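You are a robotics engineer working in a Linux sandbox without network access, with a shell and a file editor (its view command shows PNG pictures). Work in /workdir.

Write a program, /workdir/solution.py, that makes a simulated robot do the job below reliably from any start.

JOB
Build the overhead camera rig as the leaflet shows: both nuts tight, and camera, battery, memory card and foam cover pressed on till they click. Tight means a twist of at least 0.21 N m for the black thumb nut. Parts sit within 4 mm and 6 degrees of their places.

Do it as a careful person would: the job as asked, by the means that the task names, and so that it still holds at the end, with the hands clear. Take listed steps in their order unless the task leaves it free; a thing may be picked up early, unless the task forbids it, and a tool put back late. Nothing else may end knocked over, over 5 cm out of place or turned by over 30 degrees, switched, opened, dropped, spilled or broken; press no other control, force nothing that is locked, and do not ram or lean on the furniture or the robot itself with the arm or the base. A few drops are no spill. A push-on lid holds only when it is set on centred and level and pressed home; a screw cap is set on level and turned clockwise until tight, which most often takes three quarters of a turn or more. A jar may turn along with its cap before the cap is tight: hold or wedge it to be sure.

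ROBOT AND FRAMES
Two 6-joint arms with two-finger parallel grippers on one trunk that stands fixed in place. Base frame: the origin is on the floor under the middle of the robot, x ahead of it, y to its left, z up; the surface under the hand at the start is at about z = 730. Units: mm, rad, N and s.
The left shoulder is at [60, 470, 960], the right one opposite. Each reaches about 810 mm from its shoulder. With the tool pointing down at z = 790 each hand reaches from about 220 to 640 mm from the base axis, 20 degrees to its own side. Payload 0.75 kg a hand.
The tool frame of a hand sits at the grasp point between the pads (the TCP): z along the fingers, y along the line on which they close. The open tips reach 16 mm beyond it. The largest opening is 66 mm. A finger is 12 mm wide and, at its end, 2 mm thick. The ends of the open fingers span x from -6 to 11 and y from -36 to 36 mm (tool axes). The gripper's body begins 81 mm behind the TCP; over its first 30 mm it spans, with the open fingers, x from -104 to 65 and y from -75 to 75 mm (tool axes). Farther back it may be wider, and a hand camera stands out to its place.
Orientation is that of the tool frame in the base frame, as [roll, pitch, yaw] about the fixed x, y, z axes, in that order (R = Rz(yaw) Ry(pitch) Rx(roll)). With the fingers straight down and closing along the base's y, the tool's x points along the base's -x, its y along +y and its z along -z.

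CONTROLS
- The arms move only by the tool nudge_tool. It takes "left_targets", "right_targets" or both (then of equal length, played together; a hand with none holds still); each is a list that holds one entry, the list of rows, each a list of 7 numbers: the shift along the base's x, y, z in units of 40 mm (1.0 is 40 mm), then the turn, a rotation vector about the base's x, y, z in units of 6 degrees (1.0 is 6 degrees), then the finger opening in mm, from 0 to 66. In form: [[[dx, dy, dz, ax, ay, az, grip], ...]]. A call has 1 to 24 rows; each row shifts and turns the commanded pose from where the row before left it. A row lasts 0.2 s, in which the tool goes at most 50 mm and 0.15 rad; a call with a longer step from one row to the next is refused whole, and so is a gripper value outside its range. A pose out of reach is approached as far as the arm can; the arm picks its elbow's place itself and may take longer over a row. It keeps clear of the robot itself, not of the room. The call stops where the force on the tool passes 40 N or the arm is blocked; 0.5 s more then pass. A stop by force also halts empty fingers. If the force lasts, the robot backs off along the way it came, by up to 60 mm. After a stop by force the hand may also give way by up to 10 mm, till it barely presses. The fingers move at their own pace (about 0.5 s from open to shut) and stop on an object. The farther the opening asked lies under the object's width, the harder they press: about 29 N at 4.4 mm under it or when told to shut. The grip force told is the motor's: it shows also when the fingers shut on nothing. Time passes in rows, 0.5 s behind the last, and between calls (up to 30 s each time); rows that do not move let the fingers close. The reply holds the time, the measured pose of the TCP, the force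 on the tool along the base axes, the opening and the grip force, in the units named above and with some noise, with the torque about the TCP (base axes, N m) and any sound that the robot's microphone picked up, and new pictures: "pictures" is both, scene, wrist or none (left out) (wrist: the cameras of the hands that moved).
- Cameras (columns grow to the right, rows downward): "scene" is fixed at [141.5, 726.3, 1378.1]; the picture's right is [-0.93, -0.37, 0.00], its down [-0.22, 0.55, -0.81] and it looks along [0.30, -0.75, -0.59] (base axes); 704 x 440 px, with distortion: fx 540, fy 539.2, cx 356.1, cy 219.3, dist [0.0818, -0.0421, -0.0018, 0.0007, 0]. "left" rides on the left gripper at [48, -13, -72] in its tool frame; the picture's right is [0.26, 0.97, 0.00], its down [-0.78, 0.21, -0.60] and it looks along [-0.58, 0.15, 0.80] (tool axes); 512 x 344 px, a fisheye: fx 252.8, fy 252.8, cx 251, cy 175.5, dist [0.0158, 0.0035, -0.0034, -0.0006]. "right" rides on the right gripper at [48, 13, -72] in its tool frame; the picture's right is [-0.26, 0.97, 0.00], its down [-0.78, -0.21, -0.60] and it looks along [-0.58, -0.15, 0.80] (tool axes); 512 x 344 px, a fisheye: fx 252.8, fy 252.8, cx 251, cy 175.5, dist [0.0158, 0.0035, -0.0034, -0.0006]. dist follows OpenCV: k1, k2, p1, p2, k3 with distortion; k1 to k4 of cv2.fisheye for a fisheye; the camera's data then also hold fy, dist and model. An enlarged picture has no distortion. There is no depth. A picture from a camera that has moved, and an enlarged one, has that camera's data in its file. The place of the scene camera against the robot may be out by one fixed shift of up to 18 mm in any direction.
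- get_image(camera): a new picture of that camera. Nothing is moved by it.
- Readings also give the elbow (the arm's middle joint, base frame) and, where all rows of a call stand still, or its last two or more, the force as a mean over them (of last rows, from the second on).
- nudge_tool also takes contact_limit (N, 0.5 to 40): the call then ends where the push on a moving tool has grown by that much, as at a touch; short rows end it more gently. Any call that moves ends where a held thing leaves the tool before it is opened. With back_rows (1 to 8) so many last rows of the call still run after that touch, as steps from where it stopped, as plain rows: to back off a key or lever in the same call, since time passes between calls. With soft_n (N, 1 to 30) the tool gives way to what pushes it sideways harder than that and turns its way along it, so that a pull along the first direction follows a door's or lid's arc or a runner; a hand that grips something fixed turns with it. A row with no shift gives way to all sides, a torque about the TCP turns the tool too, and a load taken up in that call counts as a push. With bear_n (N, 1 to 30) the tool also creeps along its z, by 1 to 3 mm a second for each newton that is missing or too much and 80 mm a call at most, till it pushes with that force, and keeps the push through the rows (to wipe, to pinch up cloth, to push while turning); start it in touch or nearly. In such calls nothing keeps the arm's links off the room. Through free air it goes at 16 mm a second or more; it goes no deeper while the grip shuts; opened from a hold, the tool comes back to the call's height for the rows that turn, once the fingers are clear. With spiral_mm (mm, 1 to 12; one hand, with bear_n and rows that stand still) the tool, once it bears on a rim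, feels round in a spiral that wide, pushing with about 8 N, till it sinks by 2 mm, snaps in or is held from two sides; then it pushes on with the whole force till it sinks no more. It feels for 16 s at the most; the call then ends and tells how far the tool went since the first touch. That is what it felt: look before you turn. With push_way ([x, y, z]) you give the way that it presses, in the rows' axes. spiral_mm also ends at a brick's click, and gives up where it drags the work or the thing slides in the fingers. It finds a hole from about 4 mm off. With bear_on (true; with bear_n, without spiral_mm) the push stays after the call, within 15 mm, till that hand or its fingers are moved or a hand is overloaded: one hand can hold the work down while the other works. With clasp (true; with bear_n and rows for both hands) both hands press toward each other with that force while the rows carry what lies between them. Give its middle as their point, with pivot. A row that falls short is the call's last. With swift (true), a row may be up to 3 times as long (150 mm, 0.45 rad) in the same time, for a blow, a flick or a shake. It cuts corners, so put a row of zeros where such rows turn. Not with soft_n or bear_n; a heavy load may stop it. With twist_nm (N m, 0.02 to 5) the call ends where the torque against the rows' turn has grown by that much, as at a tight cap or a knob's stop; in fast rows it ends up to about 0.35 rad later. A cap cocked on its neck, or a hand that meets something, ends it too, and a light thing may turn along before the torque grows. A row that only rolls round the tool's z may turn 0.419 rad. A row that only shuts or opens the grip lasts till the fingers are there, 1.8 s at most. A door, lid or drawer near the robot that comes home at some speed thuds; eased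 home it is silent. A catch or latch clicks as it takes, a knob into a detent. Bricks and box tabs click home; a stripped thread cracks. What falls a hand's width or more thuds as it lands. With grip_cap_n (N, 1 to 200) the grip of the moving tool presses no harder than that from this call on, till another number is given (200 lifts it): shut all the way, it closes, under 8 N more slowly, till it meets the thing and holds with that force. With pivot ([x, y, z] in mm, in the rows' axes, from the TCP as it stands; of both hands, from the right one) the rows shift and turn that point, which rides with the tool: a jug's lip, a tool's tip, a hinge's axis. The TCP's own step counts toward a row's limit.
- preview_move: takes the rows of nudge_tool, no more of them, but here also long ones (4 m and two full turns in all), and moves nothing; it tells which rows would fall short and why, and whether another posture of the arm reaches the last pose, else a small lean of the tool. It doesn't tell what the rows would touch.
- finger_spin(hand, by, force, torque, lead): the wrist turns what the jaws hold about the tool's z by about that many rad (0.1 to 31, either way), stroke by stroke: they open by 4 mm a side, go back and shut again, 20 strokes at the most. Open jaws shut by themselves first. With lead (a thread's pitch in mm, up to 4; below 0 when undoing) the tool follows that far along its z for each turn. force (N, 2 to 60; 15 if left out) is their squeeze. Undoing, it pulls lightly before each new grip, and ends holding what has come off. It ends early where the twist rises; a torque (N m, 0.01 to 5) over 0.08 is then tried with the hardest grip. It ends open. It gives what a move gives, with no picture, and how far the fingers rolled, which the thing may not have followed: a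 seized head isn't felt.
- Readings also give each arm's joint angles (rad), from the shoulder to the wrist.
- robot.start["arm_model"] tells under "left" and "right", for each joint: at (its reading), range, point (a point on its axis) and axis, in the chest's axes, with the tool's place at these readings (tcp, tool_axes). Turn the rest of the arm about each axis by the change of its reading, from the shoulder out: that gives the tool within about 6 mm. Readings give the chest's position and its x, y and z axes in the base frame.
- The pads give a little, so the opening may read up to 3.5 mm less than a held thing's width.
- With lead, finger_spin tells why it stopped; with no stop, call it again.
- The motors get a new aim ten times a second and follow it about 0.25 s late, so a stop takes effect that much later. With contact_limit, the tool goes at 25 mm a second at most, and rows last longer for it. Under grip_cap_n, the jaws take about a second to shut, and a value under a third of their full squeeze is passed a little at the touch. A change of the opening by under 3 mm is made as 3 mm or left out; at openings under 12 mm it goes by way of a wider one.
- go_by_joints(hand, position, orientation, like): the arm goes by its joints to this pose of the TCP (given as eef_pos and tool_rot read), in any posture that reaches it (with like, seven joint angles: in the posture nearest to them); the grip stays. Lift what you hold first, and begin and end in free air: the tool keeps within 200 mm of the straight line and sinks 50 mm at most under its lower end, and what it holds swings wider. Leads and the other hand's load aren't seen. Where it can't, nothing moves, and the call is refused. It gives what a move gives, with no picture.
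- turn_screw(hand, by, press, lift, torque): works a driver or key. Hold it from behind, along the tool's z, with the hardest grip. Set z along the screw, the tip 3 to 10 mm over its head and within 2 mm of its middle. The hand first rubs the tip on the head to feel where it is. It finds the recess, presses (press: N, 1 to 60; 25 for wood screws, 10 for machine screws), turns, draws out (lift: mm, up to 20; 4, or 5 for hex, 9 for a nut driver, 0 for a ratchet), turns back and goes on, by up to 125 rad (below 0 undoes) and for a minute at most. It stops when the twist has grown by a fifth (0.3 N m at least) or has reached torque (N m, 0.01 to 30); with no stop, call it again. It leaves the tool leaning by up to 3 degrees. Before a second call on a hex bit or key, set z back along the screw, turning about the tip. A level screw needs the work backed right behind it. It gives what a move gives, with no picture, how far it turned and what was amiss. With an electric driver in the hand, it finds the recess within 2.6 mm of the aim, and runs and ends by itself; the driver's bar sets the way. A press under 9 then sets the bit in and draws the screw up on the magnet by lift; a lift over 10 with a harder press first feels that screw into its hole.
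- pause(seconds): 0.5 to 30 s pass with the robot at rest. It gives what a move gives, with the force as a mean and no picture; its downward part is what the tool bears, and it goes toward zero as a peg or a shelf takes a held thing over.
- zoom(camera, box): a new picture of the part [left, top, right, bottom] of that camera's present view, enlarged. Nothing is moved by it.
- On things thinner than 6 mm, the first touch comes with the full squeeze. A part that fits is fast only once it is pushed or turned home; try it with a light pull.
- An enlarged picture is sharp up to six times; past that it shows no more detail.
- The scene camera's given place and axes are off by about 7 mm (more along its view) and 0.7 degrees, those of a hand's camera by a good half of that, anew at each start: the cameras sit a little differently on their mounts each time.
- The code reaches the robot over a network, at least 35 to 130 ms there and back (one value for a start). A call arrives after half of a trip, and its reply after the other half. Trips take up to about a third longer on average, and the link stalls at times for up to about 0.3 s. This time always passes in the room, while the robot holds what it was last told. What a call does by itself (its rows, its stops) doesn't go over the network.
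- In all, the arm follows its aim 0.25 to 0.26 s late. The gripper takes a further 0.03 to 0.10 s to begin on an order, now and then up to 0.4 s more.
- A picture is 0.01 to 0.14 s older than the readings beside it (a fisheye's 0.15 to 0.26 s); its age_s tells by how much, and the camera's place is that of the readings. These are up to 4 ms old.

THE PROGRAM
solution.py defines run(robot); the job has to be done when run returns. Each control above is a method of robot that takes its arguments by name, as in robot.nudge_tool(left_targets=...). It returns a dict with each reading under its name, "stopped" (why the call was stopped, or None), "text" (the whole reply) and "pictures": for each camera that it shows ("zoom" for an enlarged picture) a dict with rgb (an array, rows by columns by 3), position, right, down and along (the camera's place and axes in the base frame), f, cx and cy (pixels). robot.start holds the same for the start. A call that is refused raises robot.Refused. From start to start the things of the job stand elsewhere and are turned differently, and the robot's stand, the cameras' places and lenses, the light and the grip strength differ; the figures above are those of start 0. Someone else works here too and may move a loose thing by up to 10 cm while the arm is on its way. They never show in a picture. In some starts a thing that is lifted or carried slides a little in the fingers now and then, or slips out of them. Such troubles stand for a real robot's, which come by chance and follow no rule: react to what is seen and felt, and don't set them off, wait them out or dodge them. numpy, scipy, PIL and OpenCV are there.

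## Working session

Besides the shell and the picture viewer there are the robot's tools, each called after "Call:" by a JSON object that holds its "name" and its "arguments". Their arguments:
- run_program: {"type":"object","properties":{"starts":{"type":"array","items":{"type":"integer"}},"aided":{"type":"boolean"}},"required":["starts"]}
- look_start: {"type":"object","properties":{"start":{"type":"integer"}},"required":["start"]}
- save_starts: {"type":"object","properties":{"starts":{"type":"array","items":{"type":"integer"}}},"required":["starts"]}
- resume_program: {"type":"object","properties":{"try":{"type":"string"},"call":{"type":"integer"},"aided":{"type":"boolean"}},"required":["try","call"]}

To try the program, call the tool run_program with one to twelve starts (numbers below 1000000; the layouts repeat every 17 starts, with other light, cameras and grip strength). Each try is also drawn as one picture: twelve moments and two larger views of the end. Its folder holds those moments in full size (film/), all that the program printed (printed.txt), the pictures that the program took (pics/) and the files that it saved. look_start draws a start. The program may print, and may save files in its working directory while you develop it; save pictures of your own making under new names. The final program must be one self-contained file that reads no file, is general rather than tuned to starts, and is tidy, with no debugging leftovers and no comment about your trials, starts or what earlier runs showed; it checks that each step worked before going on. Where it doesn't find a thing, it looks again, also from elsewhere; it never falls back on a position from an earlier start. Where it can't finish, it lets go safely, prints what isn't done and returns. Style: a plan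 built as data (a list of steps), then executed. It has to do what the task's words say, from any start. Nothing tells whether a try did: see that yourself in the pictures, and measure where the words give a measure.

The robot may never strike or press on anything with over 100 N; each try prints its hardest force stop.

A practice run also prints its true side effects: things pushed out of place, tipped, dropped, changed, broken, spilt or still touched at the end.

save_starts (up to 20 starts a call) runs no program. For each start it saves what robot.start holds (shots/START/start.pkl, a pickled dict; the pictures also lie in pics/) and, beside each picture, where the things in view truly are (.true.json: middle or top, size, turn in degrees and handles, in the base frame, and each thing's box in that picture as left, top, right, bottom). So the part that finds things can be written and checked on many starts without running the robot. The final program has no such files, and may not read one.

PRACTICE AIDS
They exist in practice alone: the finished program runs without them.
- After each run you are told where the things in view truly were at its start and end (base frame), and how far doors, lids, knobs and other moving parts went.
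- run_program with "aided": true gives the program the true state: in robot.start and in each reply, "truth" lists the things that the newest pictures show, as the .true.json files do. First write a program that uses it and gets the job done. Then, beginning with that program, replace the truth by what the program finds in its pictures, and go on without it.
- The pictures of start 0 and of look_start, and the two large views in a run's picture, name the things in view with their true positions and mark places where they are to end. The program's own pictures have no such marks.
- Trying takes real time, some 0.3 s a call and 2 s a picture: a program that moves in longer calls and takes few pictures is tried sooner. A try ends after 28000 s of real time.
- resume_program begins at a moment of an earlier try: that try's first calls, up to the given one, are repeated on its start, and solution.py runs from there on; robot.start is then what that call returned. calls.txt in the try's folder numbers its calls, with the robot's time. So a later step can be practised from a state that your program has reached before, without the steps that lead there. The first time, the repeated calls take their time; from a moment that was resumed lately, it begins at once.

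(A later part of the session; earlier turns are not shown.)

```bash
cd /workdir && cat src/f_hand.py src/g_cell.py src/h_look.py
```

```text
# ---------------------------------------------------------------- the arms

UPPER_ARM, FOREARM, TOOL = np.array([59.55, 0, 300.0]), 300.0, 199.7
STRAIGHT = np.arctan2(UPPER_ARM[0], UPPER_ARM[2])
LOWEST = np.array([-3.0, -1.7, STRAIGHT + 0.12, -2.98, -1.7, -2.98])
HIGHEST = np.array([3.0, 1.15, 2.95, 2.98, 1.95, 2.98])
PLAY = np.array([2.5, 12.5, 7.0, 2.0, 2.5, 2.5]) / 1000
STIFFNESS = np.array([90, 320, 265, 50, 110, 10]) * 1000.0
SLACK = np.array([0.8, 1.2, 1.2, 2.0, 2.0, 2.0]) / 1000
STILL = np.array([0.4, 0.4, 0.6, 1.5, 1.2, 3.0]) / 1000
WIDEST = 66.0

# Sections of a finger (z, x from, x to, inner and outer y beyond half the opening) and the gripper's body.
FINGER = ((-77, -20, 20, 7, 27), (-54, -28, 27, 7, 27), (-32, -19.5, 18.5, 4.5, 24.5), (-8, -10.5, 13.5, 2.2, 13.2),
          (16, -2, 9.5, -0.1, 1.9))
GRIPPER = [span(-22, 22, -79, 79, -106, -75), span(-38, 34, -60, 60, -108, -92), span(-40, 20, -35, 35, -142, -104),
           span(-108, -38, -30, 30, -145, -97), span(-34, 34, -34, 34, -230, -140)]
UPPER_BLOCKS = np.array([span(-45, 95, -55, 55, 90, 345)])
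FORE_BLOCKS = np.array([span(-42, 42, -45, 45, -30, 310)])


def finger_rings(sections, opening, side):
    rings = np.array([[(x1, opening / 2 + outer, z), (x0, opening / 2 + outer, z), (x0, opening / 2 + inner, z),
                       (x1, opening / 2 + inner, z)] for z, x0, x1, inner, outer in sections])
    return rings if side > 0 else (rings * (1, -1, 1))[:, ::-1]


def finger_blocks(opening, thicker=0.0):
    sections = np.array(FINGER) + thicker * np.array([0, -1, 1, -0.5, 1])
    sections[-1, 0] += thicker
    return np.array([np.r_[a, b] for side in SIDES
                     for rings in [finger_rings(sections, opening, side)] for a, b in zip(rings, rings[1:])])


def finger_shape(opening):
    """The outline of the fingers' ends."""
    sections = ((-25, -15.9, 16.27, 4.2, 20.4), (16, -1.34, 8.69, -0.1, 1.62))
    return Shape(*[list(rings) + [np.tile(rings[-1].mean(0), (4, 1))]
                   for rings in (finger_rings(sections, opening, side) for side in SIDES)], spacing=0.5)


def joint_frames(shoulder, q):
    """The frames of the six joints and of the tool, for one set of angles or for many."""
    a = np.moveaxis(np.degrees(q), -1, 0)
    steps = (pose(shoulder) @ turn('z', a[0]), turn('y', a[1]), pose(UPPER_ARM) @ turn('y', a[2]),
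             shift(z=FOREARM) @ turn('z', a[3]), turn('y', a[4]), turn('z', a[5]), shift(z=TOOL))
    return list(itertools.accumulate(steps, np.matmul))


def joint_effect(frames, point):
    """How a point that rides on the tool shifts and turns with each joint."""
    axes = np.array([T[:3, i] for T, i in zip(frames, (2, 1, 1, 2, 1, 2))])
    return np.r_[np.cross(axes, point - np.array([T[:3, 3] for T in frames[:6]])).T, axes.T]


def camera_pose(view):
    return pose(view['position'], Rotation.from_matrix(np.array([view['right'], view['down'], view['along']]).T).as_matrix())


def wrapped(angles):
    return (angles + np.pi) % (2 * np.pi) - np.pi


def solve(shoulder, T):
    """Joint angles for tool poses, with the wrist bent either way: shape (..., 2, 6). Out of reach, the arm is straight."""
    wrist = T[..., :3, 3] - TOOL * T[..., :3, 2] - shoulder
    upper = norm(UPPER_ARM)
    bend = np.arccos(np.clip(((wrist ** 2).sum(-1) - upper ** 2 - FOREARM ** 2) / (2 * upper * FOREARM), -1, 1))
    waist = np.arctan2(wrist[..., 1], wrist[..., 0])
    lift = (np.arctan2(np.hypot(wrist[..., 0], wrist[..., 1]), wrist[..., 2])
            - np.arctan2(FOREARM * np.sin(bend), upper + FOREARM * np.cos(bend)))
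    M = turn('y', -np.degrees(lift + bend)) @ turn('z', -np.degrees(waist)) @ T
    q = np.stack([waist, lift - STRAIGHT, bend + STRAIGHT, np.arctan2(M[..., 1, 2], M[..., 0, 2]),
                  np.arccos(np.clip(M[..., 2, 2], -1, 1)), np.arctan2(M[..., 2, 1], -M[..., 2, 0])], -1)
    return np.stack([q, wrapped(q * (1, 1, 1, 1, -1, 1) + (0, 0, 0, np.pi, 0, np.pi))], -2)


def nearest(both, q):
    """Of the two solutions the one nearer to q, continued past the half turn if that is nearer."""
    both = q + wrapped(both - q)
    second = np.abs(both[..., 1, :] - q).sum(-1) < np.abs(both[..., 0, :] - q).sum(-1)
    return np.where(second[..., None], both[..., 1, :], both[..., 0, :])


def strain(q):
    """How awkward each posture is: infinite where it is out of reach or too near a singular one."""
    bend, wrist = np.maximum(q[..., 2] - STRAIGHT, 0.01), np.maximum(np.abs(q[..., 4]), 0.01)
    room = np.minimum(q - LOWEST, HIGHEST - q)
    cost = 0.5 * (0.5 / bend) ** 3 + 0.5 * (0.35 / wrist) ** 2 + 0.5 * np.exp(-np.abs(room) / 0.12).sum(-1)
    return np.where((bend > 0.27) & (wrist > 0.18) & (room > 0).all(-1), cost + 0.05 * np.abs(q[..., 3]), np.inf)


def apart(a, b):
    """Roughly how far, in mm, the arm moves between two postures."""
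    return norm((a - b) * (500, 500, 400, 160, 220, 110), -1)


class Hand:
    """An arm. Joint angles are those that the motors read; the true ones differ by estimated offsets."""

    parent = None

    def __init__(self, belief, side, start):
        self.belief, self.side, self.sign = belief, side, 1 if side == 'left' else -1
        self.shoulder = np.array([60.0, 470 * self.sign, 960])
        self.slot = belief.add(self, 15)
        self.errors = np.zeros(15)
        belief.P[self.slot, self.slot] = np.diag(np.r_[[0.035] * 6, SLACK, [2.5] * 3] ** 2)
        self.q = None
        self.read(start)
        self.aim, self.grip = self.pose_read, WIDEST
        self.way, self.bias, self.adrift = np.zeros(6), np.zeros(6), True
        self.holds, self.held_width, self.grip_point, self.way_out = None, 0.0, None, []
        view = start['pictures'][side]
        self.optics = view['f'], np.array([view['cx'], view['cy']]), np.array(view['dist'])
        self.view_size = np.array(view['rgb'].shape[1::-1])
        self.mount = inv(self.pose_read) @ camera_pose(view)
        self.camera = Frame(belief, self, self.mount)
        self.camera.doubt(3.5, 0.4)
        self.body = np.array(GRIPPER + [block(25, 30, -97, -71, 53, -13 * self.sign)])

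    def read(self, reply):
        self.pose_read = pose(reply[self.side + '_eef_pos'],
                              Rotation.from_euler('xyz', reply[self.side + '_tool_rot']).as_matrix())
        self.opening = reply[self.side + '_gripper_width']
        self.force = np.array(reply.get(self.side + '_mean force', reply[self.side + '_ft_force']))
        self.moment = np.array(reply[self.side + '_moment'])
        told = np.delete(reply[self.side + '_joint angles'], 2) * np.array([-self.sign, 1, 1, -self.sign, 1, -self.sign])
        q = nearest(solve(self.shoulder, self.pose_read), told)
        q = q if np.abs(q - told).max() < 0.01 else told
        if self.q is not None:
            self.loosen(np.exp(-np.abs(q - self.q).max() / 0.7))
        self.q = q

    def read_view(self, view):
        """A picture's data tell where the arm has settled."""
        self.pose_read = camera_pose(view) @ inv(self.mount)
        q = nearest(solve(self.shoulder, self.pose_read), self.q)
        self.q = q if np.abs(q - self.q).max() < 0.03 else self.q

    def loosen(self, keep):
        """The part of the offsets that goes with the posture fades as the arm moves."""
        slack, P = np.arange(6, 12) + self.slot.start, self.belief.P
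        self.errors[6:12] *= keep
        P[slack] *= keep
        P[:, slack] *= keep
        P[slack, slack] += (1 - keep ** 2) * SLACK ** 2

    def correct(self, step):
        self.errors = self.errors + step

    def frames(self, q):
        return joint_frames(self.shoulder + self.errors[12:], q + self.errors[:6] + self.errors[6:12])

    def angles(self, T):
        """Both sets of joint readings for true tool poses."""
        return solve(self.shoulder + self.errors[12:], T) - self.errors[:6] - self.errors[6:12]

    @property
    def T(self):
        return self.frames(self.q)[-1]

    def effect(self, point):
        J = joint_effect(self.frames(self.q), point)
        return np.c_[J, J, np.eye(6, 3)]

    def blocks_at(self, qs, opening, load=NO_BLOCKS):
        """The arm's blocks, and those of a load given in the tool's frame, at many joint readings."""
        frames = self.frames(np.reshape(qs, (-1, 6)))
        tool = np.concatenate([finger_blocks(opening), self.body, load])
        return np.concatenate([spread_blocks(frames[6], tool), spread_blocks(frames[1], UPPER_BLOCKS),
                               spread_blocks(frames[2], FORE_BLOCKS)], 1)

    @property
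    def load(self):
        return NO_BLOCKS if self.holds is None else carry(self.holds.local, self.holds.kind.blocks)

    @property
    def blocks(self):
        return self.blocks_at(self.q, self.opening)[0]

    def pixels(self, points):
        """Where points of the camera's frame show in its fisheye picture."""
        f, middle, k = self.optics
        angle = np.arctan2(norm(points[..., :2], -1), points[..., 2])[..., None]
        return middle + f * angle * np.polyval(np.r_[k[::-1], 1], angle ** 2) * unit(points[..., :2])

    def sag(self, q):
        """How far the command has to lie from a joint's reading to bear the arm's weight."""
        frames = joint_frames(self.shoulder, q)
        return joint_effect(frames, frames[-1][:3, 3])[2] * np.array([0, 36, 28, 20, 20, 0]) / 1e6

    def learn(self, before):
        """After a move through free air: take in the part of the joints' lag that neither weight nor friction explains."""
        lag = nearest(solve(self.shoulder, self.aim), self.q) - self.q - self.sag(self.q) - self.bias
        went = (self.q - before) * self.way > STILL
        self.bias = np.clip(self.bias + 0.35 * (lag - np.where(went, PLAY * self.way, np.clip(lag, -PLAY, PLAY))), -0.04, 0.04)

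    def command(self, q, push=0.0):
        """The pose to command so that the joints go to q in spite of sag and friction, and push on by so much."""
        angles = q + self.sag(q) + PLAY * self.way + self.bias + push
        angles[2] = max(angles[2], STRAIGHT + 0.06)
        return joint_frames(self.shoulder, angles)[-1]

    def commands(self, qs, start):
        """Poses to command, one a row, that lead the joints from start through qs."""
        aims = []
        for before, q in zip([start, *qs], qs):
            self.way = np.where(np.abs(q - before) > STILL, np.sign(q - before), 0)
            aims.append(self.command(q))
        return aims

    def line(self, goal, pace, start=None):
        """Joint readings, one a row, along the straight line to a true tool pose."""
        q = self.q if start is None else start
        T = self.frames(q)[-1]
        d = gap(T, goal)
        count = int(max(norm(d[:3]) / pace, norm(d[3:]) / 0.12)) + 1
        qs = []
        for k in range(1, count + 1):
            q = nearest(self.angles(moved(T, d * k / count)), q)
            qs.append(q)
        return qs

    def sweep(self, start, goal, pace):
        """Joint readings, one a row, along the straight line in joint space."""
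        tools = self.frames(np.linspace(start, goal, 6))[-1]
        steps = np.array([gap(a, b) for a, b in zip(tools, tools[1:])])
        count = int(max(5 * norm(steps[:, :3], 1).max() / pace, 5 * norm(steps[:, 3:], 1).max() / 0.135,
                        np.abs(goal - start).max() / 0.2)) + 1
        return list(np.linspace(start, goal, count + 1)[1:])


# ---------------------------------------------------------------- moving

class Trouble(Exception):
    """Something did not go as planned; the step is to be tried again from a fresh look."""


class Stopped(Trouble):
    """The robot cut a move short."""


class Lost(Exception):
    """The job cannot go on."""


class Robot:
    """The two arms and the things on the table, and the calls that move the arms."""

    def __init__(self, robot):
        self.robot, self.belief = robot, Belief()
        self.hands = [Hand(self.belief, side, robot.start) for side in ('left', 'right')]
        self.left, self.right = self.hands
        self.things, self.heard = [], ''

    def other(self, hand):
        return self.right if hand is self.left else self.left

    def take(self, reply):
        for hand in self.hands:
            hand.read(reply)
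        self.heard += ' '.join(line for line in reply['text'].splitlines() if line.startswith(('sound', 'heard')))
        return reply

    def play(self, aims, hold=0, **limits):
        """Command the poses of each hand, one a row, and then keep still for some rows."""
        count = max(map(len, aims.values()))
        tracks = {hand: [hand.aim, *poses] for hand, poses in aims.items()}
        tracks = {hand: track + track[-1:] * (count + 1 - len(track)) for hand, track in tracks.items()}
        rows = []
        for k in range(count):
            steps = np.array([gap(track[k], track[k + 1]) for track in tracks.values()])
            pieces = int(max(norm(steps[:, :3], 1).max() / 49, norm(steps[:, 3:], 1).max() / 0.148)) + 1
            rows += [steps / pieces] * pieces
        rows = np.array(rows + [np.zeros((len(aims), 6))] * hold)
        rows = np.round(rows / np.r_[[40] * 3, [np.radians(6)] * 3], 7)
        for first in range(0, len(rows), 24):
            reply = self.take(self.robot.nudge_tool(**limits, **{
                hand.side + '_targets': [[[*map(float, row), float(hand.grip)] for row in rows[first:first + 24, i]]]
                for i, hand in enumerate(aims)}))
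            if reply['stopped']:
                for hand in aims:
                    hand.aim, hand.way, hand.adrift = hand.pose_read, np.zeros(6), True
                raise Stopped(reply['stopped'])
        for hand, track in tracks.items():
            hand.aim = track[-1]

    def drive(self, paths, hold=1):
        """Long moves through free air: each hand follows its joint readings, one a row."""
        for hand in paths:
            if hand.adrift:
                self.anchor(hand)
        self.play({hand: hand.commands(qs, hand.q) for hand, qs in paths.items()}, hold)
        for hand, qs in paths.items():
            if norm(gap(hand.T, hand.frames(qs[-1])[-1])[:3]) > 30 or np.abs(hand.q - qs[-1]).max() > 0.3:
                hand.adrift = True
                raise Trouble('the %s arm did not get where it was sent' % hand.side)
            hand.learn(qs[max(len(qs) - 4, 0)])

    def anchor(self, hand):
        """Give the arm an absolute command where it stands, so that its commanded pose is known."""
        aim = joint_frames(hand.shoulder, hand.q + hand.sag(hand.q))[-1]
        try:
            self.take(self.robot.go_by_joints(hand=hand.side, position=aim[:3, 3].tolist(),
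                                              orientation=Rotation.from_matrix(aim[:3, :3]).as_euler('xyz').tolist()))
        except self.robot.Refused:
            return
        hand.aim, hand.way, hand.adrift = aim, np.zeros(6), False

    def glide(self, goals, pace=15.0, free=True):
        """Short straight moves to true tool poses."""
        before = {hand: hand.q for hand in goals}
        self.play({hand: hand.commands(hand.line(goal, pace), hand.q) for hand, goal in goals.items()})
        for hand in goals if free else ():
            hand.learn(before[hand])

    def lead(self, hand, start, goals, pace=8.0, **limits):
        """Command straight moves on from the posture start, whatever holds the hand back; gives the posture aimed at."""
        qs = []
        for goal in goals:
            qs += hand.line(goal, pace, qs[-1] if qs else start)
        self.play({hand: hand.commands(qs, start)}, **limits)
        return qs[-1]

    def set_grip(self, hand, opening, rows=2):
        hand.grip = float(np.clip(opening, 0, WIDEST))
        self.play({hand: []}, rows)


# ---------------------------------------------------------------- looking

GOOD_FIT = 0.45


class Watcher(Robot):
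    """Takes pictures with the hands' cameras and fits the things' shapes to them."""

    def add(self, name, kind):
        self.things.append(Thing(self.belief, name, kind))
        return self.things[-1]

    def snap(self, hand, points=None, margin=12):
        """An enlarged picture that holds the given points of the base frame; without points, the widest one."""
        low, high = np.zeros(2), hand.view_size
        if points is not None:
            pixels = np.clip(hand.pixels(carry(inv(hand.camera.T), points)), low, high)
            low, high = pixels.min(0) - margin, pixels.max(0) + margin
        size = int(np.clip((high - low).max(), 70, hand.view_size[1] - 4))
        left, top = np.clip((low + high - size) / 2, 1, hand.view_size - size - 1).astype(int).tolist()
        view = self.robot.zoom(camera=hand.side, box=[left, top, left + size, top + size])['pictures']['zoom']
        hand.read_view(view)
        return Picture(view)

    def screen(self, picture, hand, thing):
        """Tell the picture what may hide the thing."""
        blocks = [t.blocks for t in self.things if t.known and t is not thing and t.kind is not BOARD]
        blocks += [carry(h.T, finger_blocks(h.opening, 1.2)) for h in self.hands] + [self.other(hand).blocks[8:]]
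        blocks = carry(inv(hand.camera.T), np.concatenate(blocks))
        picture.screens = blocks[:, BLOCK_FACES].reshape(-1, 3, 3)
        return blocks

    def accept(self, hand, thing, fit):
        """Take a fit into the belief, the less sharply the farther the belief may still have to move."""
        middle = fit.points.mean(0)
        size = 2.5 * np.sqrt(fit.points.var(0).sum())
        surprise = gap(inv(hand.camera.T) @ thing.T, fit.T)
        J = self.belief.jacobian(hand.camera, thing.centre) if isinstance(thing, Thing) else np.zeros((6, len(self.belief.P)))
        mm, rad = np.sqrt(np.diag(J @ self.belief.P @ J.T).reshape(2, 3).sum(1))
        ray = np.r_[unit(middle), 0, 0, 0] * norm(middle) * 0.3 / size
        blur = np.outer(ray, ray) + spread_of(pose(fit.T[:3, 3]), 0.12 + 0.02 * norm(surprise[:3]) + 1.5 * mm * rad,
                                              np.degrees(0.2 / size + 0.03 * norm(surprise[3:]) + 1.5 * rad ** 2), middle)
        self.belief.update(thing, hand.camera, fit.T, fit.information, fit.pull, blur)

    def sight(self, hand, picture, thing):
        """Fit the thing near where it is believed to be: True if it is seen there, False if it is
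        missing, None if too little of it would show."""
        self.screen(picture, hand, thing)
        prior = inv(hand.camera.T) @ thing.T
        if len(picture.outline(thing.kind.shape, prior, 60)) < 25:
            return None
        spread = self.belief.spread(thing, hand.camera)
        spread += spread_of(prior, 0.4, 0.3, carry(prior, thing.kind.shape.centre))
        fit = picture.fit(thing.kind.shape, prior, 2 * spread)
        off = gap(prior, fit.T)
        if fit.score < GOOD_FIT or len(fit.points) < 20 or off @ np.linalg.solve(spread, off) > 45:
            return False
        self.accept(hand, thing, fit)
        return True

    def look(self, hand, things, points=None, also=()):
        """Take a picture of the things, or of the given points, and sight each of them in it."""
        if points is None:
            points = np.concatenate([thing.blocks.reshape(-1, 3) for thing in things])
        picture = self.snap(hand, points)
        for thing in also:
            self.sight(hand, picture, thing)
        return [self.sight(hand, picture, thing) for thing in things]

    def check_mount(self, hand):
        """Find how the camera sits on the gripper from a picture of the fingers."""
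        shape = finger_shape(hand.opening)
        picture = self.snap(hand, carry(hand.T, shape.corners), 25)
        fit = picture.fit(shape, inv(hand.camera.local), 2 * self.belief.spread(hand, hand.camera))
        if fit.score > GOOD_FIT:
            self.accept(hand, hand, fit)
        return fit.score > GOOD_FIT
```

```bash
cd /workdir && cat src/i_route.py src/j_find.py
```

```text
# ---------------------------------------------------------------- getting about

TABLE_Z, BOARD_Z = 730.0, 742.0
ROOM = np.array([span(-500, 1500, -1200, 1200, 600, TABLE_Z)]
                + [block(150, 150, 700, 900, 60, s * 470) for s in SIDES] + [span(-300, 60, -90, 90, 700, 1800)])
UNSEEN = np.array([span(230, 850, -620, 560, 700, 975)])
# In the board's frame: what stands round it (the leaflet, the cupboard and the cloth).
ROUND_BOARD = np.array([np.r_[rect(190, 440, -12, 345), rect(60, 440, 310, 410)], span(-260, 700, -900, -660, -12, 1200),
                        span(60, 300, 400, 640, -12, 45)])
TRAVEL_ROOM = 22.0


class Traveller(Watcher):
    """Finds ways round the things, and places to look from."""

    def __init__(self, robot):
        super().__init__(robot)
        self.board = self.add('board', BOARD)
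        self.board.put(None, shift(490, 0, BOARD_Z), (80, 80, 1.5), (0.15, 0.15, 3))
        self.surveyed = False
        self.chance = np.random.default_rng(1)

    def obstacles(self, without=(), arm=None):
        """The blocks of the room and of the things not held, and those of one arm with its load."""
        blocks = [ROOM, carry(self.board.T, ROUND_BOARD) if self.surveyed else UNSEEN]
        blocks += [t.blocks for t in self.things
                   if t.known and t not in without and not any(t is hand.holds for hand in self.hands)]
        if arm is not None:
            blocks.append(arm.blocks_at(arm.q, arm.opening, arm.load if arm.holds not in without else NO_BLOCKS)[0])
        return np.concatenate(blocks)

    def waypoints(self, hand, ends):
        """Postures to pass through: above and behind both ends, and others high over the table."""
        tools = hand.frames(ends)[-1]
        found = []
        for q, T in zip(ends, tools):
            inward = unit((hand.shoulder - T[:3, 3]) * (1, 1, 0))
            for back, pull, up in ((40, 0, 0), (0, 0, 45), (40, 0, 45), (0, 60, 20), (0, 40, 110), (0, 120, 110), (0, 100, 230)):
                found.append(nearest(hand.angles(pose(pull * inward + (0, 0, up)) @ T @ shift(z=-back)), q))
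        share = self.chance.random((24, 1))
        mixed = ends[0] + share * (ends[1] - ends[0]) + self.chance.normal(0, 0.15, (24, 6))
        mixed[:, 1] -= self.chance.uniform(0.1, 0.8, 24)
        mixed[:, 2] += self.chance.uniform(-0.3, 0.6, 24)
        found = np.r_[found, mixed]
        return found[((found > LOWEST) & (found < HIGHEST)).all(1)]

    def route(self, hand, goal):
        """Joint readings, one a row, of a short free way to the goal; None if none is found."""
        fixed, ends = self.obstacles(arm=self.other(hand)), np.array([hand.q, goal])
        opening = hand.opening if hand.holds else max(hand.opening, hand.grip)

        def room(qs):
            return clearance(hand.blocks_at(qs, opening, hand.load), fixed)

        end_room = room(ends)

        def free(qs):
            near_ends = np.minimum(0.7 * end_room, end_room - 1) + 0.1 * apart(qs[:, None], ends)
            return room(qs) >= np.minimum(near_ends.min(1), TRAVEL_ROOM)

        nodes = ends
        for _ in range(4):
            cost = apart(nodes[:, None], nodes) + 40
            checked = set()
            for _ in range(40):
                length, before = dijkstra(cost, indices=0, return_predecessors=True)
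                if np.isinf(length[1]):
                    break
                chain = [1]
                while chain[0] != 0:
                    chain.insert(0, before[chain[0]])
                for a, b in zip(chain, chain[1:]):
                    count = int(apart(nodes[a], nodes[b]) / 20) + 3
                    if (a, b) not in checked and not free(np.linspace(nodes[a], nodes[b], count)).all():
                        cost[a, b] = cost[b, a] = 0
                        break
                    checked.add((a, b))
                else:
                    pace = 32 if hand.holds else 45
                    qs = [q for a, b in zip(chain, chain[1:]) for q in hand.sweep(nodes[a], nodes[b], pace)]
                    return qs[:-1] + [0.3 * ([hand.q] + qs)[-2] + 0.7 * goal, goal]
            more = self.waypoints(hand, ends)
            nodes = np.r_[ends, more[free(more)], nodes[2:]]
        return None

    def travel(self, hand, goal):
        """Go to a posture, after the other arm has made way if it has to."""
        other = self.other(hand)
        crowded = clearance(hand.blocks_at(goal, WIDEST, hand.load), other.blocks)[0] < 15
        if crowded and not other.holds:
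            self.park(other)
        path = self.route(hand, goal)
        if path is None and not other.holds:
            self.park(other)
            path = self.route(hand, goal)
        if path is None:
            raise Trouble('no free way for the %s arm' % hand.side)
        self.drive({hand: path})

    def park(self, hand):
        goal = hand.angles(shift(270, 400 * hand.sign, 1090) @ DOWN)[0]
        if apart(hand.q, goal) > 60:
            path = self.route(hand, goal)
            if path is None:
                raise Trouble('no free way to park the %s arm' % hand.side)
            self.drive({hand: path}, hold=0)

    def viewpoint(self, hand, target, distance, wish, ignore=(), avoid=NO_BLOCKS):
        """A posture from which the hand's camera has a clear view of the target from about that distance.
        wish gives a cost for camera poses; the ignored things may be in the view's way."""
        around, down, roll, far = (a.ravel() for a in np.meshgrid(
            np.arange(-180, 180, 20), (8, 20, 35, 50, 65, 80), np.arange(-180, 180, 30), (0.85, 1, 1.25, 1.6, 2.1)))
        cameras = (pose(target) @ turn('z', around) @ turn('y', 90 + down) @ shift(z=-distance * far)
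                   @ turn('z', roll) @ turn('x', -10))
        qs = hand.angles(cameras @ inv(hand.camera.local))
        cost = strain(qs) + apart(qs, hand.q) / 500 + (wish(cameras) + 3 * np.abs(np.log(far)))[:, None]
        order = np.argsort(cost, None)[:min(np.isfinite(cost).sum(), 900)]
        fixed = np.concatenate([self.obstacles(arm=self.other(hand) if self.other(hand).holds else None), avoid])
        screens = [t.blocks for t in self.things if t.known and t not in ignore and t.kind is not BOARD]
        screens = np.concatenate(screens + [self.other(hand).blocks if self.other(hand).holds else NO_BLOCKS])
        probes = target + np.array([(0, 0, 0), (9, 0, 5), (-9, 0, 5), (0, 9, 5), (0, -9, 5)])
        for first in range(0, len(order), 30):
            chunk = order[first:first + 30]
            room = clearance(hand.blocks_at(qs.reshape(-1, 6)[chunk], WIDEST, hand.load), fixed)
            for k in chunk[room > 25]:
                seen_from = inv(cameras[k // 2])
                if not hidden(carry(seen_from, probes), carry(seen_from, screens)[:, BLOCK_FACES].reshape(-1, 3, 3)).any():
                    return qs.reshape(-1, 6)[k]
        return None


def facing(direction, weight=3.0):
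    """A wish for cameras that look in this direction."""
    return lambda cameras: weight * norm(cameras[:, :3, 2] - unit(direction), 1)


# ---------------------------------------------------------------- finding things

HALF_BOARD = BOARD.size[:2] / 2
BRIDGE_ON_BOARD = shift(-95, 0, 14)
SEARCHED = np.array([span(-200, 270, -520, 520, -12, 40)])
SURE_FIT = 0.55
# For the left hand, and mirrored for the right: a place on the board, the way to look at it, and from how far.
SURVEY = [((0, 0), (1, -0.5, -2), 380), ((40, 0), (0, -1, -1.5), 380), ((20, 100), (1, 0, -1), 400),
          ((-110, 200), (0, 0, -1), 330), ((20, 330), (0.5, 0, -1), 330)]
SEARCH_SPOTS = np.array([(x, y) for y in (380, -380, 190, -190, 0) for x in (-110, 80)], float)


def laid(kind, T):
    """A pose on the board's plane let down on the board, on the table or across the edge; and whether it is level."""
    centre, corners = carry(T, kind.shape.centre)[:2], carry(T, kind.blocks).reshape(-1, 3)
    i = np.argmax(np.abs(centre) - HALF_BOARD)
    outward = np.eye(3)[i] * np.sign(centre[i])
    beyond = corners[corners[:, 2] < corners[:, 2].min() + 2] @ outward - HALF_BOARD[i]
    over = abs(centre[i]) - HALF_BOARD[i]
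    if over < 0:
        return T, over < -8
    if beyond.min() > 0:
        return shift(z=TABLE_Z - BOARD_Z) @ T, beyond.min() > 4
    edge = pose(outward * HALF_BOARD[i])
    tip = rotation(np.cross((0, 0, 1), outward) * np.arcsin((BOARD_Z - TABLE_Z) / max(beyond.max(), 30)))
    return edge @ pose(R=tip) @ inv(edge) @ T, False


class Finder(Traveller):
    """Searches pictures for things whose places are not known."""

    def __init__(self, robot):
        super().__init__(robot)
        self.bridge, self.foot = [self.add(name, kind) for name, kind in LOOSE][:2]

    def lay(self, thing, T, mm):
        """Believe that the thing lies within so many mm of this pose on the board's plane."""
        T, level = laid(thing.kind, T)
        T = self.board.T @ T
        thing.put(None, T, (mm, mm, 0.4 if level else 5), (0.25, 0.25, mm) if level else (6, 6, mm),
                  axes=SAME, about=carry(T, thing.kind.shape.centre))

    def patches(self, hand, picture, thing):
        """How well each pixel has the thing's colour, and which pixels show the table where nothing known stands."""
        view = inv(hand.camera.T) @ self.board.T
        free = ~picture.cover(self.screen(picture, hand, thing), 3)
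        if self.surveyed:
            free &= picture.cover(carry(view, SEARCHED)) & ~picture.cover(carry(view, ROUND_BOARD[::2]))
        return picture.tint(thing.kind.colour) * free, free

    def guesses(self, hand, picture, thing, rests):
        """Poses on the board's plane at which the thing's outline fits a patch of its colour, the best first."""
        kind, view = thing.kind, inv(hand.camera.T) @ self.board.T
        eye, tint = inv(view), self.patches(hand, picture, thing)[0]

        def under(pixel, T):
            ray = eye[:3, :3] @ picture.rays(pixel)
            centre = carry(laid(kind, T)[0], kind.shape.centre)
            return shift(*(eye[:3, 3] + ray * (centre[2] - eye[2, 3]) / min(ray[2], -0.1) - centre)[:2]) @ T

        scale = picture.f * -eye[2, 2] / eye[2, 3]
        density = cv2.GaussianBlur(cv2.resize(tint, None, fx=0.25, fy=0.25, interpolation=cv2.INTER_AREA),
                                   (0, 0), max(scale * np.sort(kind.size)[1] / 13, 1))
        peaks = np.argwhere((density > 0.25) & (density >= cv2.dilate(density, np.ones((7, 7)))))
        peaks = peaks[np.argsort(-density[peaks[:, 0], peaks[:, 1]])[:5], ::-1] * 4.0 + 1.5
        found = []
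        for peak, rest in itertools.product(peaks, rests):
            period = 360 / len(kind.alike) if abs(rest[2, 2]) > 0.9 else 360
            count = int(period / 360 * 0.6 * scale * norm((rest[:3, :3] @ kind.size)[:2])) + 1
            for yaw in np.arange(count) * period / count:
                T = under(peak, under(peak, turn('z', yaw) @ rest))
                for score, seen in picture.slide(kind.shape, view @ laid(kind, T)[0], scale * (0.3 * kind.size.max() + 5), 1):
                    found.append((score, under(picture.project(carry(seen, kind.shape.centre)), T)))
        best = []
        for score, T in sorted(found, key=lambda guess: -guess[0]):
            if len(best) < 6 and score > 0.25 and all(norm(gap(T, other) * (1, 1, 1, 30, 30, 30)) > 12 for other in best):
                best.append(T)
        return best

    def judge(self, hand, picture, thing, guesses):
        """Fit the thing from each guess: how well edges and colour agree, the guess and the fit, the best first."""
        shape, (tint, free) = thing.kind.shape, self.patches(hand, picture, thing)
        judged = []
        for T, start in guesses:
            self.lay(thing, T, 6)
            prior = inv(hand.camera.T) @ thing.T
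            fit = picture.settle(shape, prior if start is None else start, prior, self.belief.spread(thing, hand.camera), 8)
            inner = picture.cover(carry(fit.T, shape.triangles))
            near, far = (cv2.dilate(inner.astype(np.uint8), None, iterations=n) > 0 for n in (3, 8))
            shown = (inner & free).sum() / (inner.sum() + 1) * picture.inside(picture.project(carry(fit.T, shape.points))).mean()
            if shown > 0.6:
                colour = tint[inner & free].mean() - tint[far & ~near].mean()
                judged.append((fit.score + 0.3 * (colour + shown - 1.7) - 0.04 * (T[2, 2] < 0.9), T, fit))
        return sorted(judged, key=lambda entry: -entry[0])

    def search(self, hand, picture, thing, tumbled):
        """Look for the thing all over a wide picture, and make sure of it in an enlarged one."""
        rests = thing.kind.rests if tumbled else thing.kind.rests[:1]
        judged = self.judge(hand, picture, thing, [(T, None) for T in self.guesses(hand, picture, thing, rests)])
        if not judged or judged[0][0] < SURE_FIT - 0.1:
            return False
        place = judged[0][2].T
        close = self.snap(hand, carry(hand.camera.T @ place, thing.kind.shape.corners))
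        judged = self.judge(hand, close, thing, [(T, fit.T) for worth, T, fit in judged[:4] if worth > judged[0][0] - 0.2])
        if not judged or judged[0][0] < SURE_FIT:
            return False
        self.lay(thing, judged[0][1], 60)
        self.accept(hand, thing, judged[0][2])
        thing.known, thing.sightings = True, thing.sightings + 1
        return True

    def lay_out_kit(self):
        """The bridge's props tell where the board is, and the board where to look for the racks."""
        T = upright(self.bridge.T) @ inv(BRIDGE_ON_BOARD)
        self.board.put(None, shift(z=BOARD_Z - T[2, 3]) @ T, (40, 40, 0.3), (0.1, 0.1, 4))
        self.board.known = self.surveyed = True
        for name, kind, place, contents in RACKS:
            rack = self.add(name, kind)
            rack.put(self.board, self.board.T @ place, (5, 5, 0.3), (0.2, 0.2, 2))
            rack.known = True
            for part_name, part_kind, slot in contents:
                part = self.add(part_name, part_kind)
                part.put(rack, rack.T @ slot, (0.6, 0.6, 0.5), (0.8, 0.8, 1.5))
                part.known = True

    def scan(self, hand, target, direction, distance, wanted=None, tumbled=False):
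        """Take a wide picture of a place: sight the known things in it, and search it for the others."""
        q = self.viewpoint(hand, target, distance, facing(direction), self.things)
        if q is None:
            return
        self.travel(hand, q)
        picture = self.snap(hand)
        for thing in self.things:
            if thing.known and not any(thing.rides_on(h) for h in self.hands):
                thing.sightings += bool(self.sight(hand, picture, thing))
        absent = set()
        for thing in self.things if wanted is None else wanted:
            if not (thing.known or thing.kind in absent) and (self.surveyed or thing is self.bridge):
                if not self.search(hand, picture, thing, tumbled or thing.kind is FOAM):
                    absent.add(thing.kind)
                elif not self.surveyed:
                    self.lay_out_kit()
                    self.sight(hand, picture, self.board)

    def survey(self):
        """Calibrate the arms on the big parts, and find everything else."""
        for hand in self.hands:
            self.set_grip(hand, 24, 3)
            self.check_mount(hand)
            hand.grip = WIDEST
        for k, ((x, y), (dx, dy, dz), distance) in enumerate(SURVEY):
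            for hand in self.hands:
                self.scan(hand, carry(self.board.T, (x, y * hand.sign, 0)), (dx, dy * hand.sign, dz), distance,
                          None if k > 1 else [self.bridge, self.foot])
        for thing in self.things:
            if thing.kind.colour == 'brown' and not thing.sightings:
                thing.known = False
        for thing in self.things:
            self.find(thing)

    def find(self, thing):
        """Search for a thing from ever other places, first round where it was last believed to be."""
        last = carry(inv(self.board.T), thing.centre)[:2] if thing.sightings else None
        for tumbled in (thing.sightings > 0, True, True):
            spots = sorted(SEARCH_SPOTS, key=lambda spot: 0 if last is None else norm(spot - last))
            for x, y in ([] if last is None else [np.clip(last, -HALF_BOARD, HALF_BOARD)] * 2) + spots:
                if thing.known:
                    return
                hand = self.left if y > 0 else self.right
                hand = self.other(hand) if hand.holds else hand
                direction = (*self.chance.uniform(-0.5, 0.5, 2) + (0.4, -0.3 * hand.sign), -1)
                self.scan(hand, carry(self.board.T, (x, y, 0)), direction, 300, tumbled=tumbled)
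        if not thing.known:
            raise Lost('the %s is nowhere to be seen' % thing.name)
```

```bash
cd /workdir && cat src/k_plan.py src/m_skill.py
```

```text
# ---------------------------------------------------------------- choosing how to grip

APPROACH = 42.0
FINGER_ROOM = 8.0
REGRASP = 2.5

# A hand that holds a thing by a grasp. T is the thing's pose, turned to suit the grasp; q holds the
# postures at the stations, and before is the same hold where the thing was earlier.
Hold = namedtuple('Hold', 'cost hand grasp width T q before', defaults=[None] * 6)
NO_HOLD = Hold(np.inf)


def cheapest(holds):
    return min(holds, key=lambda hold: hold.cost, default=NO_HOLD)


def opening_for(width):
    return min(width + 2 * FINGER_ROOM, WIDEST)


def lift_for(thing):
    """How far the thing has to rise to come free."""
    return 25.0 if thing.parent is None else 40.0


def stations(tools, rise):
    """The tool's poses on the way up from a grasp, and last the one from which it comes in or to which it backs off."""
    heights = np.linspace(0, rise, int(rise / 30) + 2)
    return np.stack([shift(z=h) @ tools for h in heights] + [tools @ shift(z=-APPROACH / 2), tools @ shift(z=-APPROACH)], -3)


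class Planner(Finder):
    """Chooses grasps that serve both where a thing lies and where it goes, with a regrasp between if need be."""

    def grasps(self, hand, thing):
        """The holds, not yet placed anywhere, that leave the thing itself clear of the gripper."""
        kind = thing.kind
        holds = []
        for width in np.unique(kind.widths):
            k = np.flatnonzero(kind.widths == width)
            tool = np.concatenate([finger_blocks(width + 4), hand.body])
            room = np.min([clearance(spread_blocks(kind.grasps[k] @ shift(z=-back), tool), kind.blocks) for back in (0, 20, 40)], 0)
            holds += [Hold(kind.costs[i], hand, kind.grasps[i], width) for i in k[room > 1]]
        return holds

    def reach(self, hand, tools, rise):
        """The postures along the stations of each tool pose, for either bend of the wrist, and their strain."""
        qs = hand.angles(stations(tools, rise)).swapaxes(-2, -3)
        cost = strain(qs)
        cost = 0.5 * (cost.max(-1) + cost[..., 0])
        cost[np.abs(qs - qs[..., :1, :]).max((-1, -2)) > 1.3] = np.inf
        lowest = (tools[..., 2, :3] @ hand.body.reshape(-1, 3).T).min(-1) + tools[..., 2, 3]
        cost[lowest < TABLE_Z + 4] = np.inf
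        return cost, qs

    def placed(self, holds, thing, T, rise, without=()):
        """Those of one hand's holds that work with the thing at the pose T, each at its best posture."""
        if not holds:
            return []
        hand, poses = holds[0].hand, T @ thing.kind.alike
        cost, qs = self.reach(hand, poses @ np.array([hold.grasp for hold in holds])[:, None], rise)
        cost, qs = cost.reshape(len(holds), -1), qs.reshape(len(holds), -1, *qs.shape[-2:])
        widths, fixed = np.array([hold.width for hold in holds]), self.obstacles((thing, *without))
        best, choice = np.full(len(holds), np.inf), np.zeros(len(holds), int)
        for trial in np.argsort(cost, 1).T[:20]:
            pending = np.flatnonzero(cost[np.arange(len(holds)), trial] < best - 0.1)
            for width in np.unique(widths[pending]):
                k = pending[widths[pending] == width]
                blocks = hand.blocks_at(qs[k, trial[k]], opening_for(width))
                room = np.minimum(clearance(blocks[:, :8], fixed), clearance(blocks[:, 8:], fixed) / 2 - 1)
                room = room.reshape(len(k), -1).min(1)
                total = np.where(room > 1, cost[k, trial[k]] + 3 / np.maximum(room, 1) - 3 / 14, np.inf)
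                choice[k] = np.where(total < best[k], trial[k], choice[k])
                best[k] = np.minimum(best[k], total)
        return [hold._replace(cost=hold.cost + best[i], T=poses[choice[i] // 2], q=qs[i, choice[i]], before=hold)
                for i, hold in enumerate(holds) if np.isfinite(best[i])]

    def hopes(self, holds, thing, poses):
        """For each pose of the thing a lower bound of the cost of any of one hand's holds there."""
        if not holds:
            return np.full(len(poses), np.inf)
        alike = thing.kind.alike[::max(len(thing.kind.alike) // 8, 1)]
        tools = poses[:, None, None] @ alike[:, None] @ np.array([hold.grasp for hold in holds])
        return (strain(holds[0].hand.angles(tools)).min(-1) + [hold.cost for hold in holds]).min((1, 2))

    def spots(self, thing):
        """Upright poses on free parts of the board and of the foot's plate."""
        kind = thing.kind
        radius = norm(kind.size[:2]) / 2
        on_board = [self.board.T @ shift(x, y) for x in np.arange(-165 + radius, 150, 24) for y in np.arange(-216, 217, 36)]
        on_foot = [self.foot.T @ shift(x, y, 10) for x in (radius - 54, 0) for y in (-70, -35, 0, 35, 70)]
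        places = np.array(on_board + on_foot)
        pad = np.array([block(2 * radius + 10, 2 * radius + 10, 3, 60)])
        places = places[clearance(spread_blocks(places, pad), self.obstacles([thing])) > 0]
        yaws = turn('z', np.arange(0, 360 / len(kind.alike), 30))
        return (places[:, None] @ yaws @ shift(*-kind.shape.centre[:2])).reshape(-1, 4, 4)

    def meetings(self, thing):
        """Upright poses in the air over the board, where one hand may pass the thing to the other."""
        x = self.board.T[0, 3]
        places = np.array([shift(x + dx, y, z) for dx in (-110, -50) for y in (-70, 0, 70) for z in (820, 900, 1000)])
        yaws = turn('z', np.arange(0, 360 / len(thing.kind.alike), 22.5))
        poses = (places[:, None] @ yaws).reshape(-1, 4, 4)
        return poses[clearance(spread_blocks(poses, thing.kind.blocks), self.obstacles([thing])) > 25]

    def pairs(self, gives, takes):
        """The cheapest pair of holds by which two hands can have the thing at once."""
        points = {id(hold): (hold.T @ hold.grasp)[:3, 3] for hold in gives + takes}
        pairs = sorted((pair for pair in itertools.product(gives, takes) if norm(points[id(pair[0])] - points[id(pair[1])]) > 24),
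                       key=lambda pair: pair[0].cost + pair[1].cost)
        best = (NO_HOLD, NO_HOLD)
        for give, take in pairs[:50]:
            if give.cost + take.cost + 0.6 < best[0].cost + best[1].cost:
                one, other = (hold.hand.blocks_at(hold.q[[0, -2, -1]], opening_for(hold.width)) for hold in (give, take))
                room = min(clearance(one, other[0]).min(), clearance(other[1:], one[0]).min())
                cost = take.cost + 15 / max(room, 1)
                if room > 3 and give.cost + cost < best[0].cost + best[1].cost:
                    best = (give, take._replace(cost=cost))
        return best

    def regrasp(self, thing, firsts, lasts, bound, penalty):
        """The cheapest way, under the bound, from one of the first holds to one of the last:
        the hold that leaves the thing, the one that takes it again, and whether they meet in the air."""
        firsts, lasts = ({hand: sorted((h for h in holds if h.hand is hand), key=lambda hold: hold.cost)[:90]
                          for hand in self.hands} for holds in (firsts, lasts))
        best = (NO_HOLD, NO_HOLD, False)
        for in_air in (False, True) if thing.kind.stands else (True,):
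            poses = self.meetings(thing) if in_air else self.spots(thing)
            extra = penalty + (2.0 if in_air and thing.kind.stands else 0.0)
            hope = {(i, hand): self.hopes(holds[hand], thing, poses) for i, holds in enumerate((firsts, lasts)) for hand in self.hands}
            ways = sorted(((hope[0, a][k] + hope[1, b][k] + extra, k, a.sign, b.sign) for k in range(len(poses))
                           for a in self.hands for b in self.hands if a is not b or not in_air))
            for tried, (least, k, *signs) in enumerate(ways[:60]):
                if least >= bound - 0.03 * tried or (tried >= 12 and best[0].cost < np.inf):
                    break
                a, b = (self.hands[sign < 0] for sign in signs)
                takes = self.placed(lasts[b], thing, poses[k], 25)
                gives = self.placed(firsts[a], thing, poses[k], 25) if takes else []
                give, take = self.pairs(gives, takes) if in_air else (cheapest(gives), cheapest(takes))
                if give.cost + take.cost + extra < bound:
                    bound, best = give.cost + take.cost + extra, (give, take, in_air)
        return bound, best

    def plan(self, thing, seat, rise, penalty):
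        """The cost of bringing the thing to the seat, and the next thing to do for it: 'pick', 'insert' or
        'set down' with a hold, or 'pass' with two."""
        holder = thing.parent if thing.parent in self.hands else None
        grasps = {hand: self.grasps(hand, thing) for hand in self.hands}
        if holder:
            firsts = [Hold(0.0, holder, inv(thing.local), holder.held_width)]
        else:
            firsts = [hold for hand in self.hands for hold in self.placed(grasps[hand], thing, thing.T, lift_for(thing))]
        direct = cheapest(hold for hand in self.hands
                          for hold in self.placed([first for first in firsts if first.hand is hand], thing, seat, rise))
        cost, give = direct.cost, NO_HOLD
        if cost > penalty + 1:
            lasts = [hold for hand in self.hands for hold in self.placed(grasps[hand], thing, seat, rise)]
            cost, (give, take, in_air) = self.regrasp(thing, firsts, lasts, cost, penalty)
        if np.isinf(cost):
            return cost, None, ()
        if not holder:
            return cost, 'pick', [(direct if give is NO_HOLD else give).before]
        if give is NO_HOLD:
            return cost, 'insert', [direct]
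        return (cost, 'pass', [give, take]) if in_air else (cost, 'set down', [give])


# ---------------------------------------------------------------- taking and leaving things

def around(point, size):
    return point + block(2 * size, 2 * size, -size, size)


class Handler(Planner):
    """Picks things up, passes them from hand to hand and sets them down."""

    def lose(self, thing):
        thing.put(None, thing.T, 30, 20)
        thing.known = False

    def inspect(self, hand, thing):
        """Look at a loose thing close by; if it is not there, it counts as lost."""
        seen = self.look(hand, [thing])[0]
        if seen is False:
            thing.doubt(4, 4, about=thing.centre)
            seen = self.look(hand, [thing])[0]
        if seen is False:
            if thing.parent not in self.hands:
                self.lose(thing)
            raise Trouble('the %s is not where it was' % thing.name)

    def check_hold(self, hand):
        """Make sure that the thing is still in the fingers, and find how it sits there."""
        thing = hand.holds
        if hand.opening < max(hand.held_width - 7, 0.3 * hand.held_width):
            raise Trouble('the %s has slipped out' % thing.name)
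        for mm, degrees in ((1, 1.5), (5, 9)):
            thing.doubt((mm, 0.2, mm), (degrees / 3, degrees, degrees / 3), hand.T, hand.T[:3, 3])
            if self.look(hand, [thing])[0] is not False:
                return
        raise Trouble('the %s does not show in the fingers' % thing.name)

    def approach(self, hold, thing):
        """Bring the open fingers round the thing, by sight."""
        hand, planned = hold.hand, hold.T @ hold.grasp
        grasp = inv(thing.T) @ planned
        hand.grip = opening_for(hold.width)
        self.travel(hand, hold.q[-1])
        self.inspect(hand, thing)
        if norm(gap(planned, thing.T @ grasp) * (1, 1, 1, 50, 50, 50)) > 9:
            raise Trouble('the %s lies otherwise than it seemed to' % thing.name)
        hand.way_out = [planned @ shift(z=-APPROACH)]
        self.glide({hand: thing.T @ grasp @ shift(z=-26)})
        self.inspect(hand, thing)
        for _ in range(3):
            self.glide({hand: thing.T @ grasp}, 9)
            off = norm(gap(hand.T, thing.T @ grasp)[:3])
            if not 1.6 < off < 7:
                break
        if off > 3:
            raise Trouble('the fingers do not get round the %s' % thing.name)

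    def shut(self, hand, thing, width):
        self.set_grip(hand, max(width - thing.kind.squeeze, 0), 4)
        if not max(width - 7, 0.3 * width) < hand.opening < width + 3:
            hand.grip = opening_for(width)
            thing.doubt(3, 4, about=thing.centre)
            raise Trouble('the fingers did not shut on the %s' % thing.name)

    def take_over(self, hand, thing, width):
        aside = hand.T[:3, 1] @ (hand.T[:3, 3] - carry(thing.T, hand.grip_point))
        thing.put(hand, pose(aside * hand.T[:3, 1]) @ thing.T, (1.2, 0.7, 1.2), (1.5, 2.5, 2), hand.T, hand.T[:3, 3])
        hand.holds, hand.held_width = thing, width

    def pick(self, thing, hold):
        hand, rise = hold.hand, lift_for(thing)
        hand.grip_point = carry(inv(thing.T) @ hold.T, hold.grasp[:3, 3])
        self.approach(hold, thing)
        self.shut(hand, thing, hold.width)
        if thing.parent is not None:
            thing.parent.doubt((1.5, 1.5, 0), (0, 0, 1))
        self.take_over(hand, thing, hold.width)
        hand.way_out = [shift(z=rise) @ hand.T]
        self.back_out(hand, 8)
        self.check_hold(hand)

    def back_out(self, hand, pace=12.0):
        """Leave a tight place by the way that was noted on going in."""
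        while hand.way_out:
            self.glide({hand: hand.way_out.pop(0)}, pace)

    def release(self, hand):
        hand.holds = None
        self.set_grip(hand, opening_for(hand.held_width), 3)
        hand.way_out = [hand.T @ shift(z=-APPROACH)]
        self.back_out(hand)

    def hand_over(self, thing, give, take):
        self.travel(give.hand, give.q[0])
        self.check_hold(give.hand)
        T = thing.T @ inv(give.T) @ take.T
        take = take._replace(T=T, q=[nearest(take.hand.angles(T @ take.grasp @ shift(z=-APPROACH)), take.q[-1])])
        take.hand.grip_point = carry(inv(thing.T) @ T, take.grasp[:3, 3])
        self.approach(take, thing)
        self.shut(take.hand, thing, take.width)
        take.hand.way_out = []
        self.take_over(take.hand, thing, take.width)
        self.release(give.hand)
        self.check_hold(take.hand)

    def set_down(self, thing, hold):
        hand = hold.hand
        self.travel(hand, hold.q[-3])
        self.check_hold(hand)
        goal = hold.T @ inv(thing.local)
        hand.way_out = [shift(z=25) @ goal]
        self.glide({hand: shift(z=6) @ goal})
        self.glide({hand: shift(z=-1.5) @ goal}, 4, free=False)
        thing.put(None, shift(z=hold.T[2, 3] - thing.T[2, 3]) @ upright(thing.T), (1.5, 1.5, 0.4), (0.3, 0.3, 2))
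        self.release(hand)
        self.inspect(hand, thing)

    def recover(self):
        """After a trouble: note what has left the fingers, and get the hands into free air."""
        for hand in self.hands:
            if hand.holds and hand.opening < max(hand.held_width - 7, 0.3 * hand.held_width):
                self.lose(hand.holds)
                hand.holds, hand.grip = None, opening_for(hand.held_width)
            if not hand.holds and hand.opening < hand.grip - 3:
                self.set_grip(hand, hand.grip, 3)
            self.back_out(hand)
```

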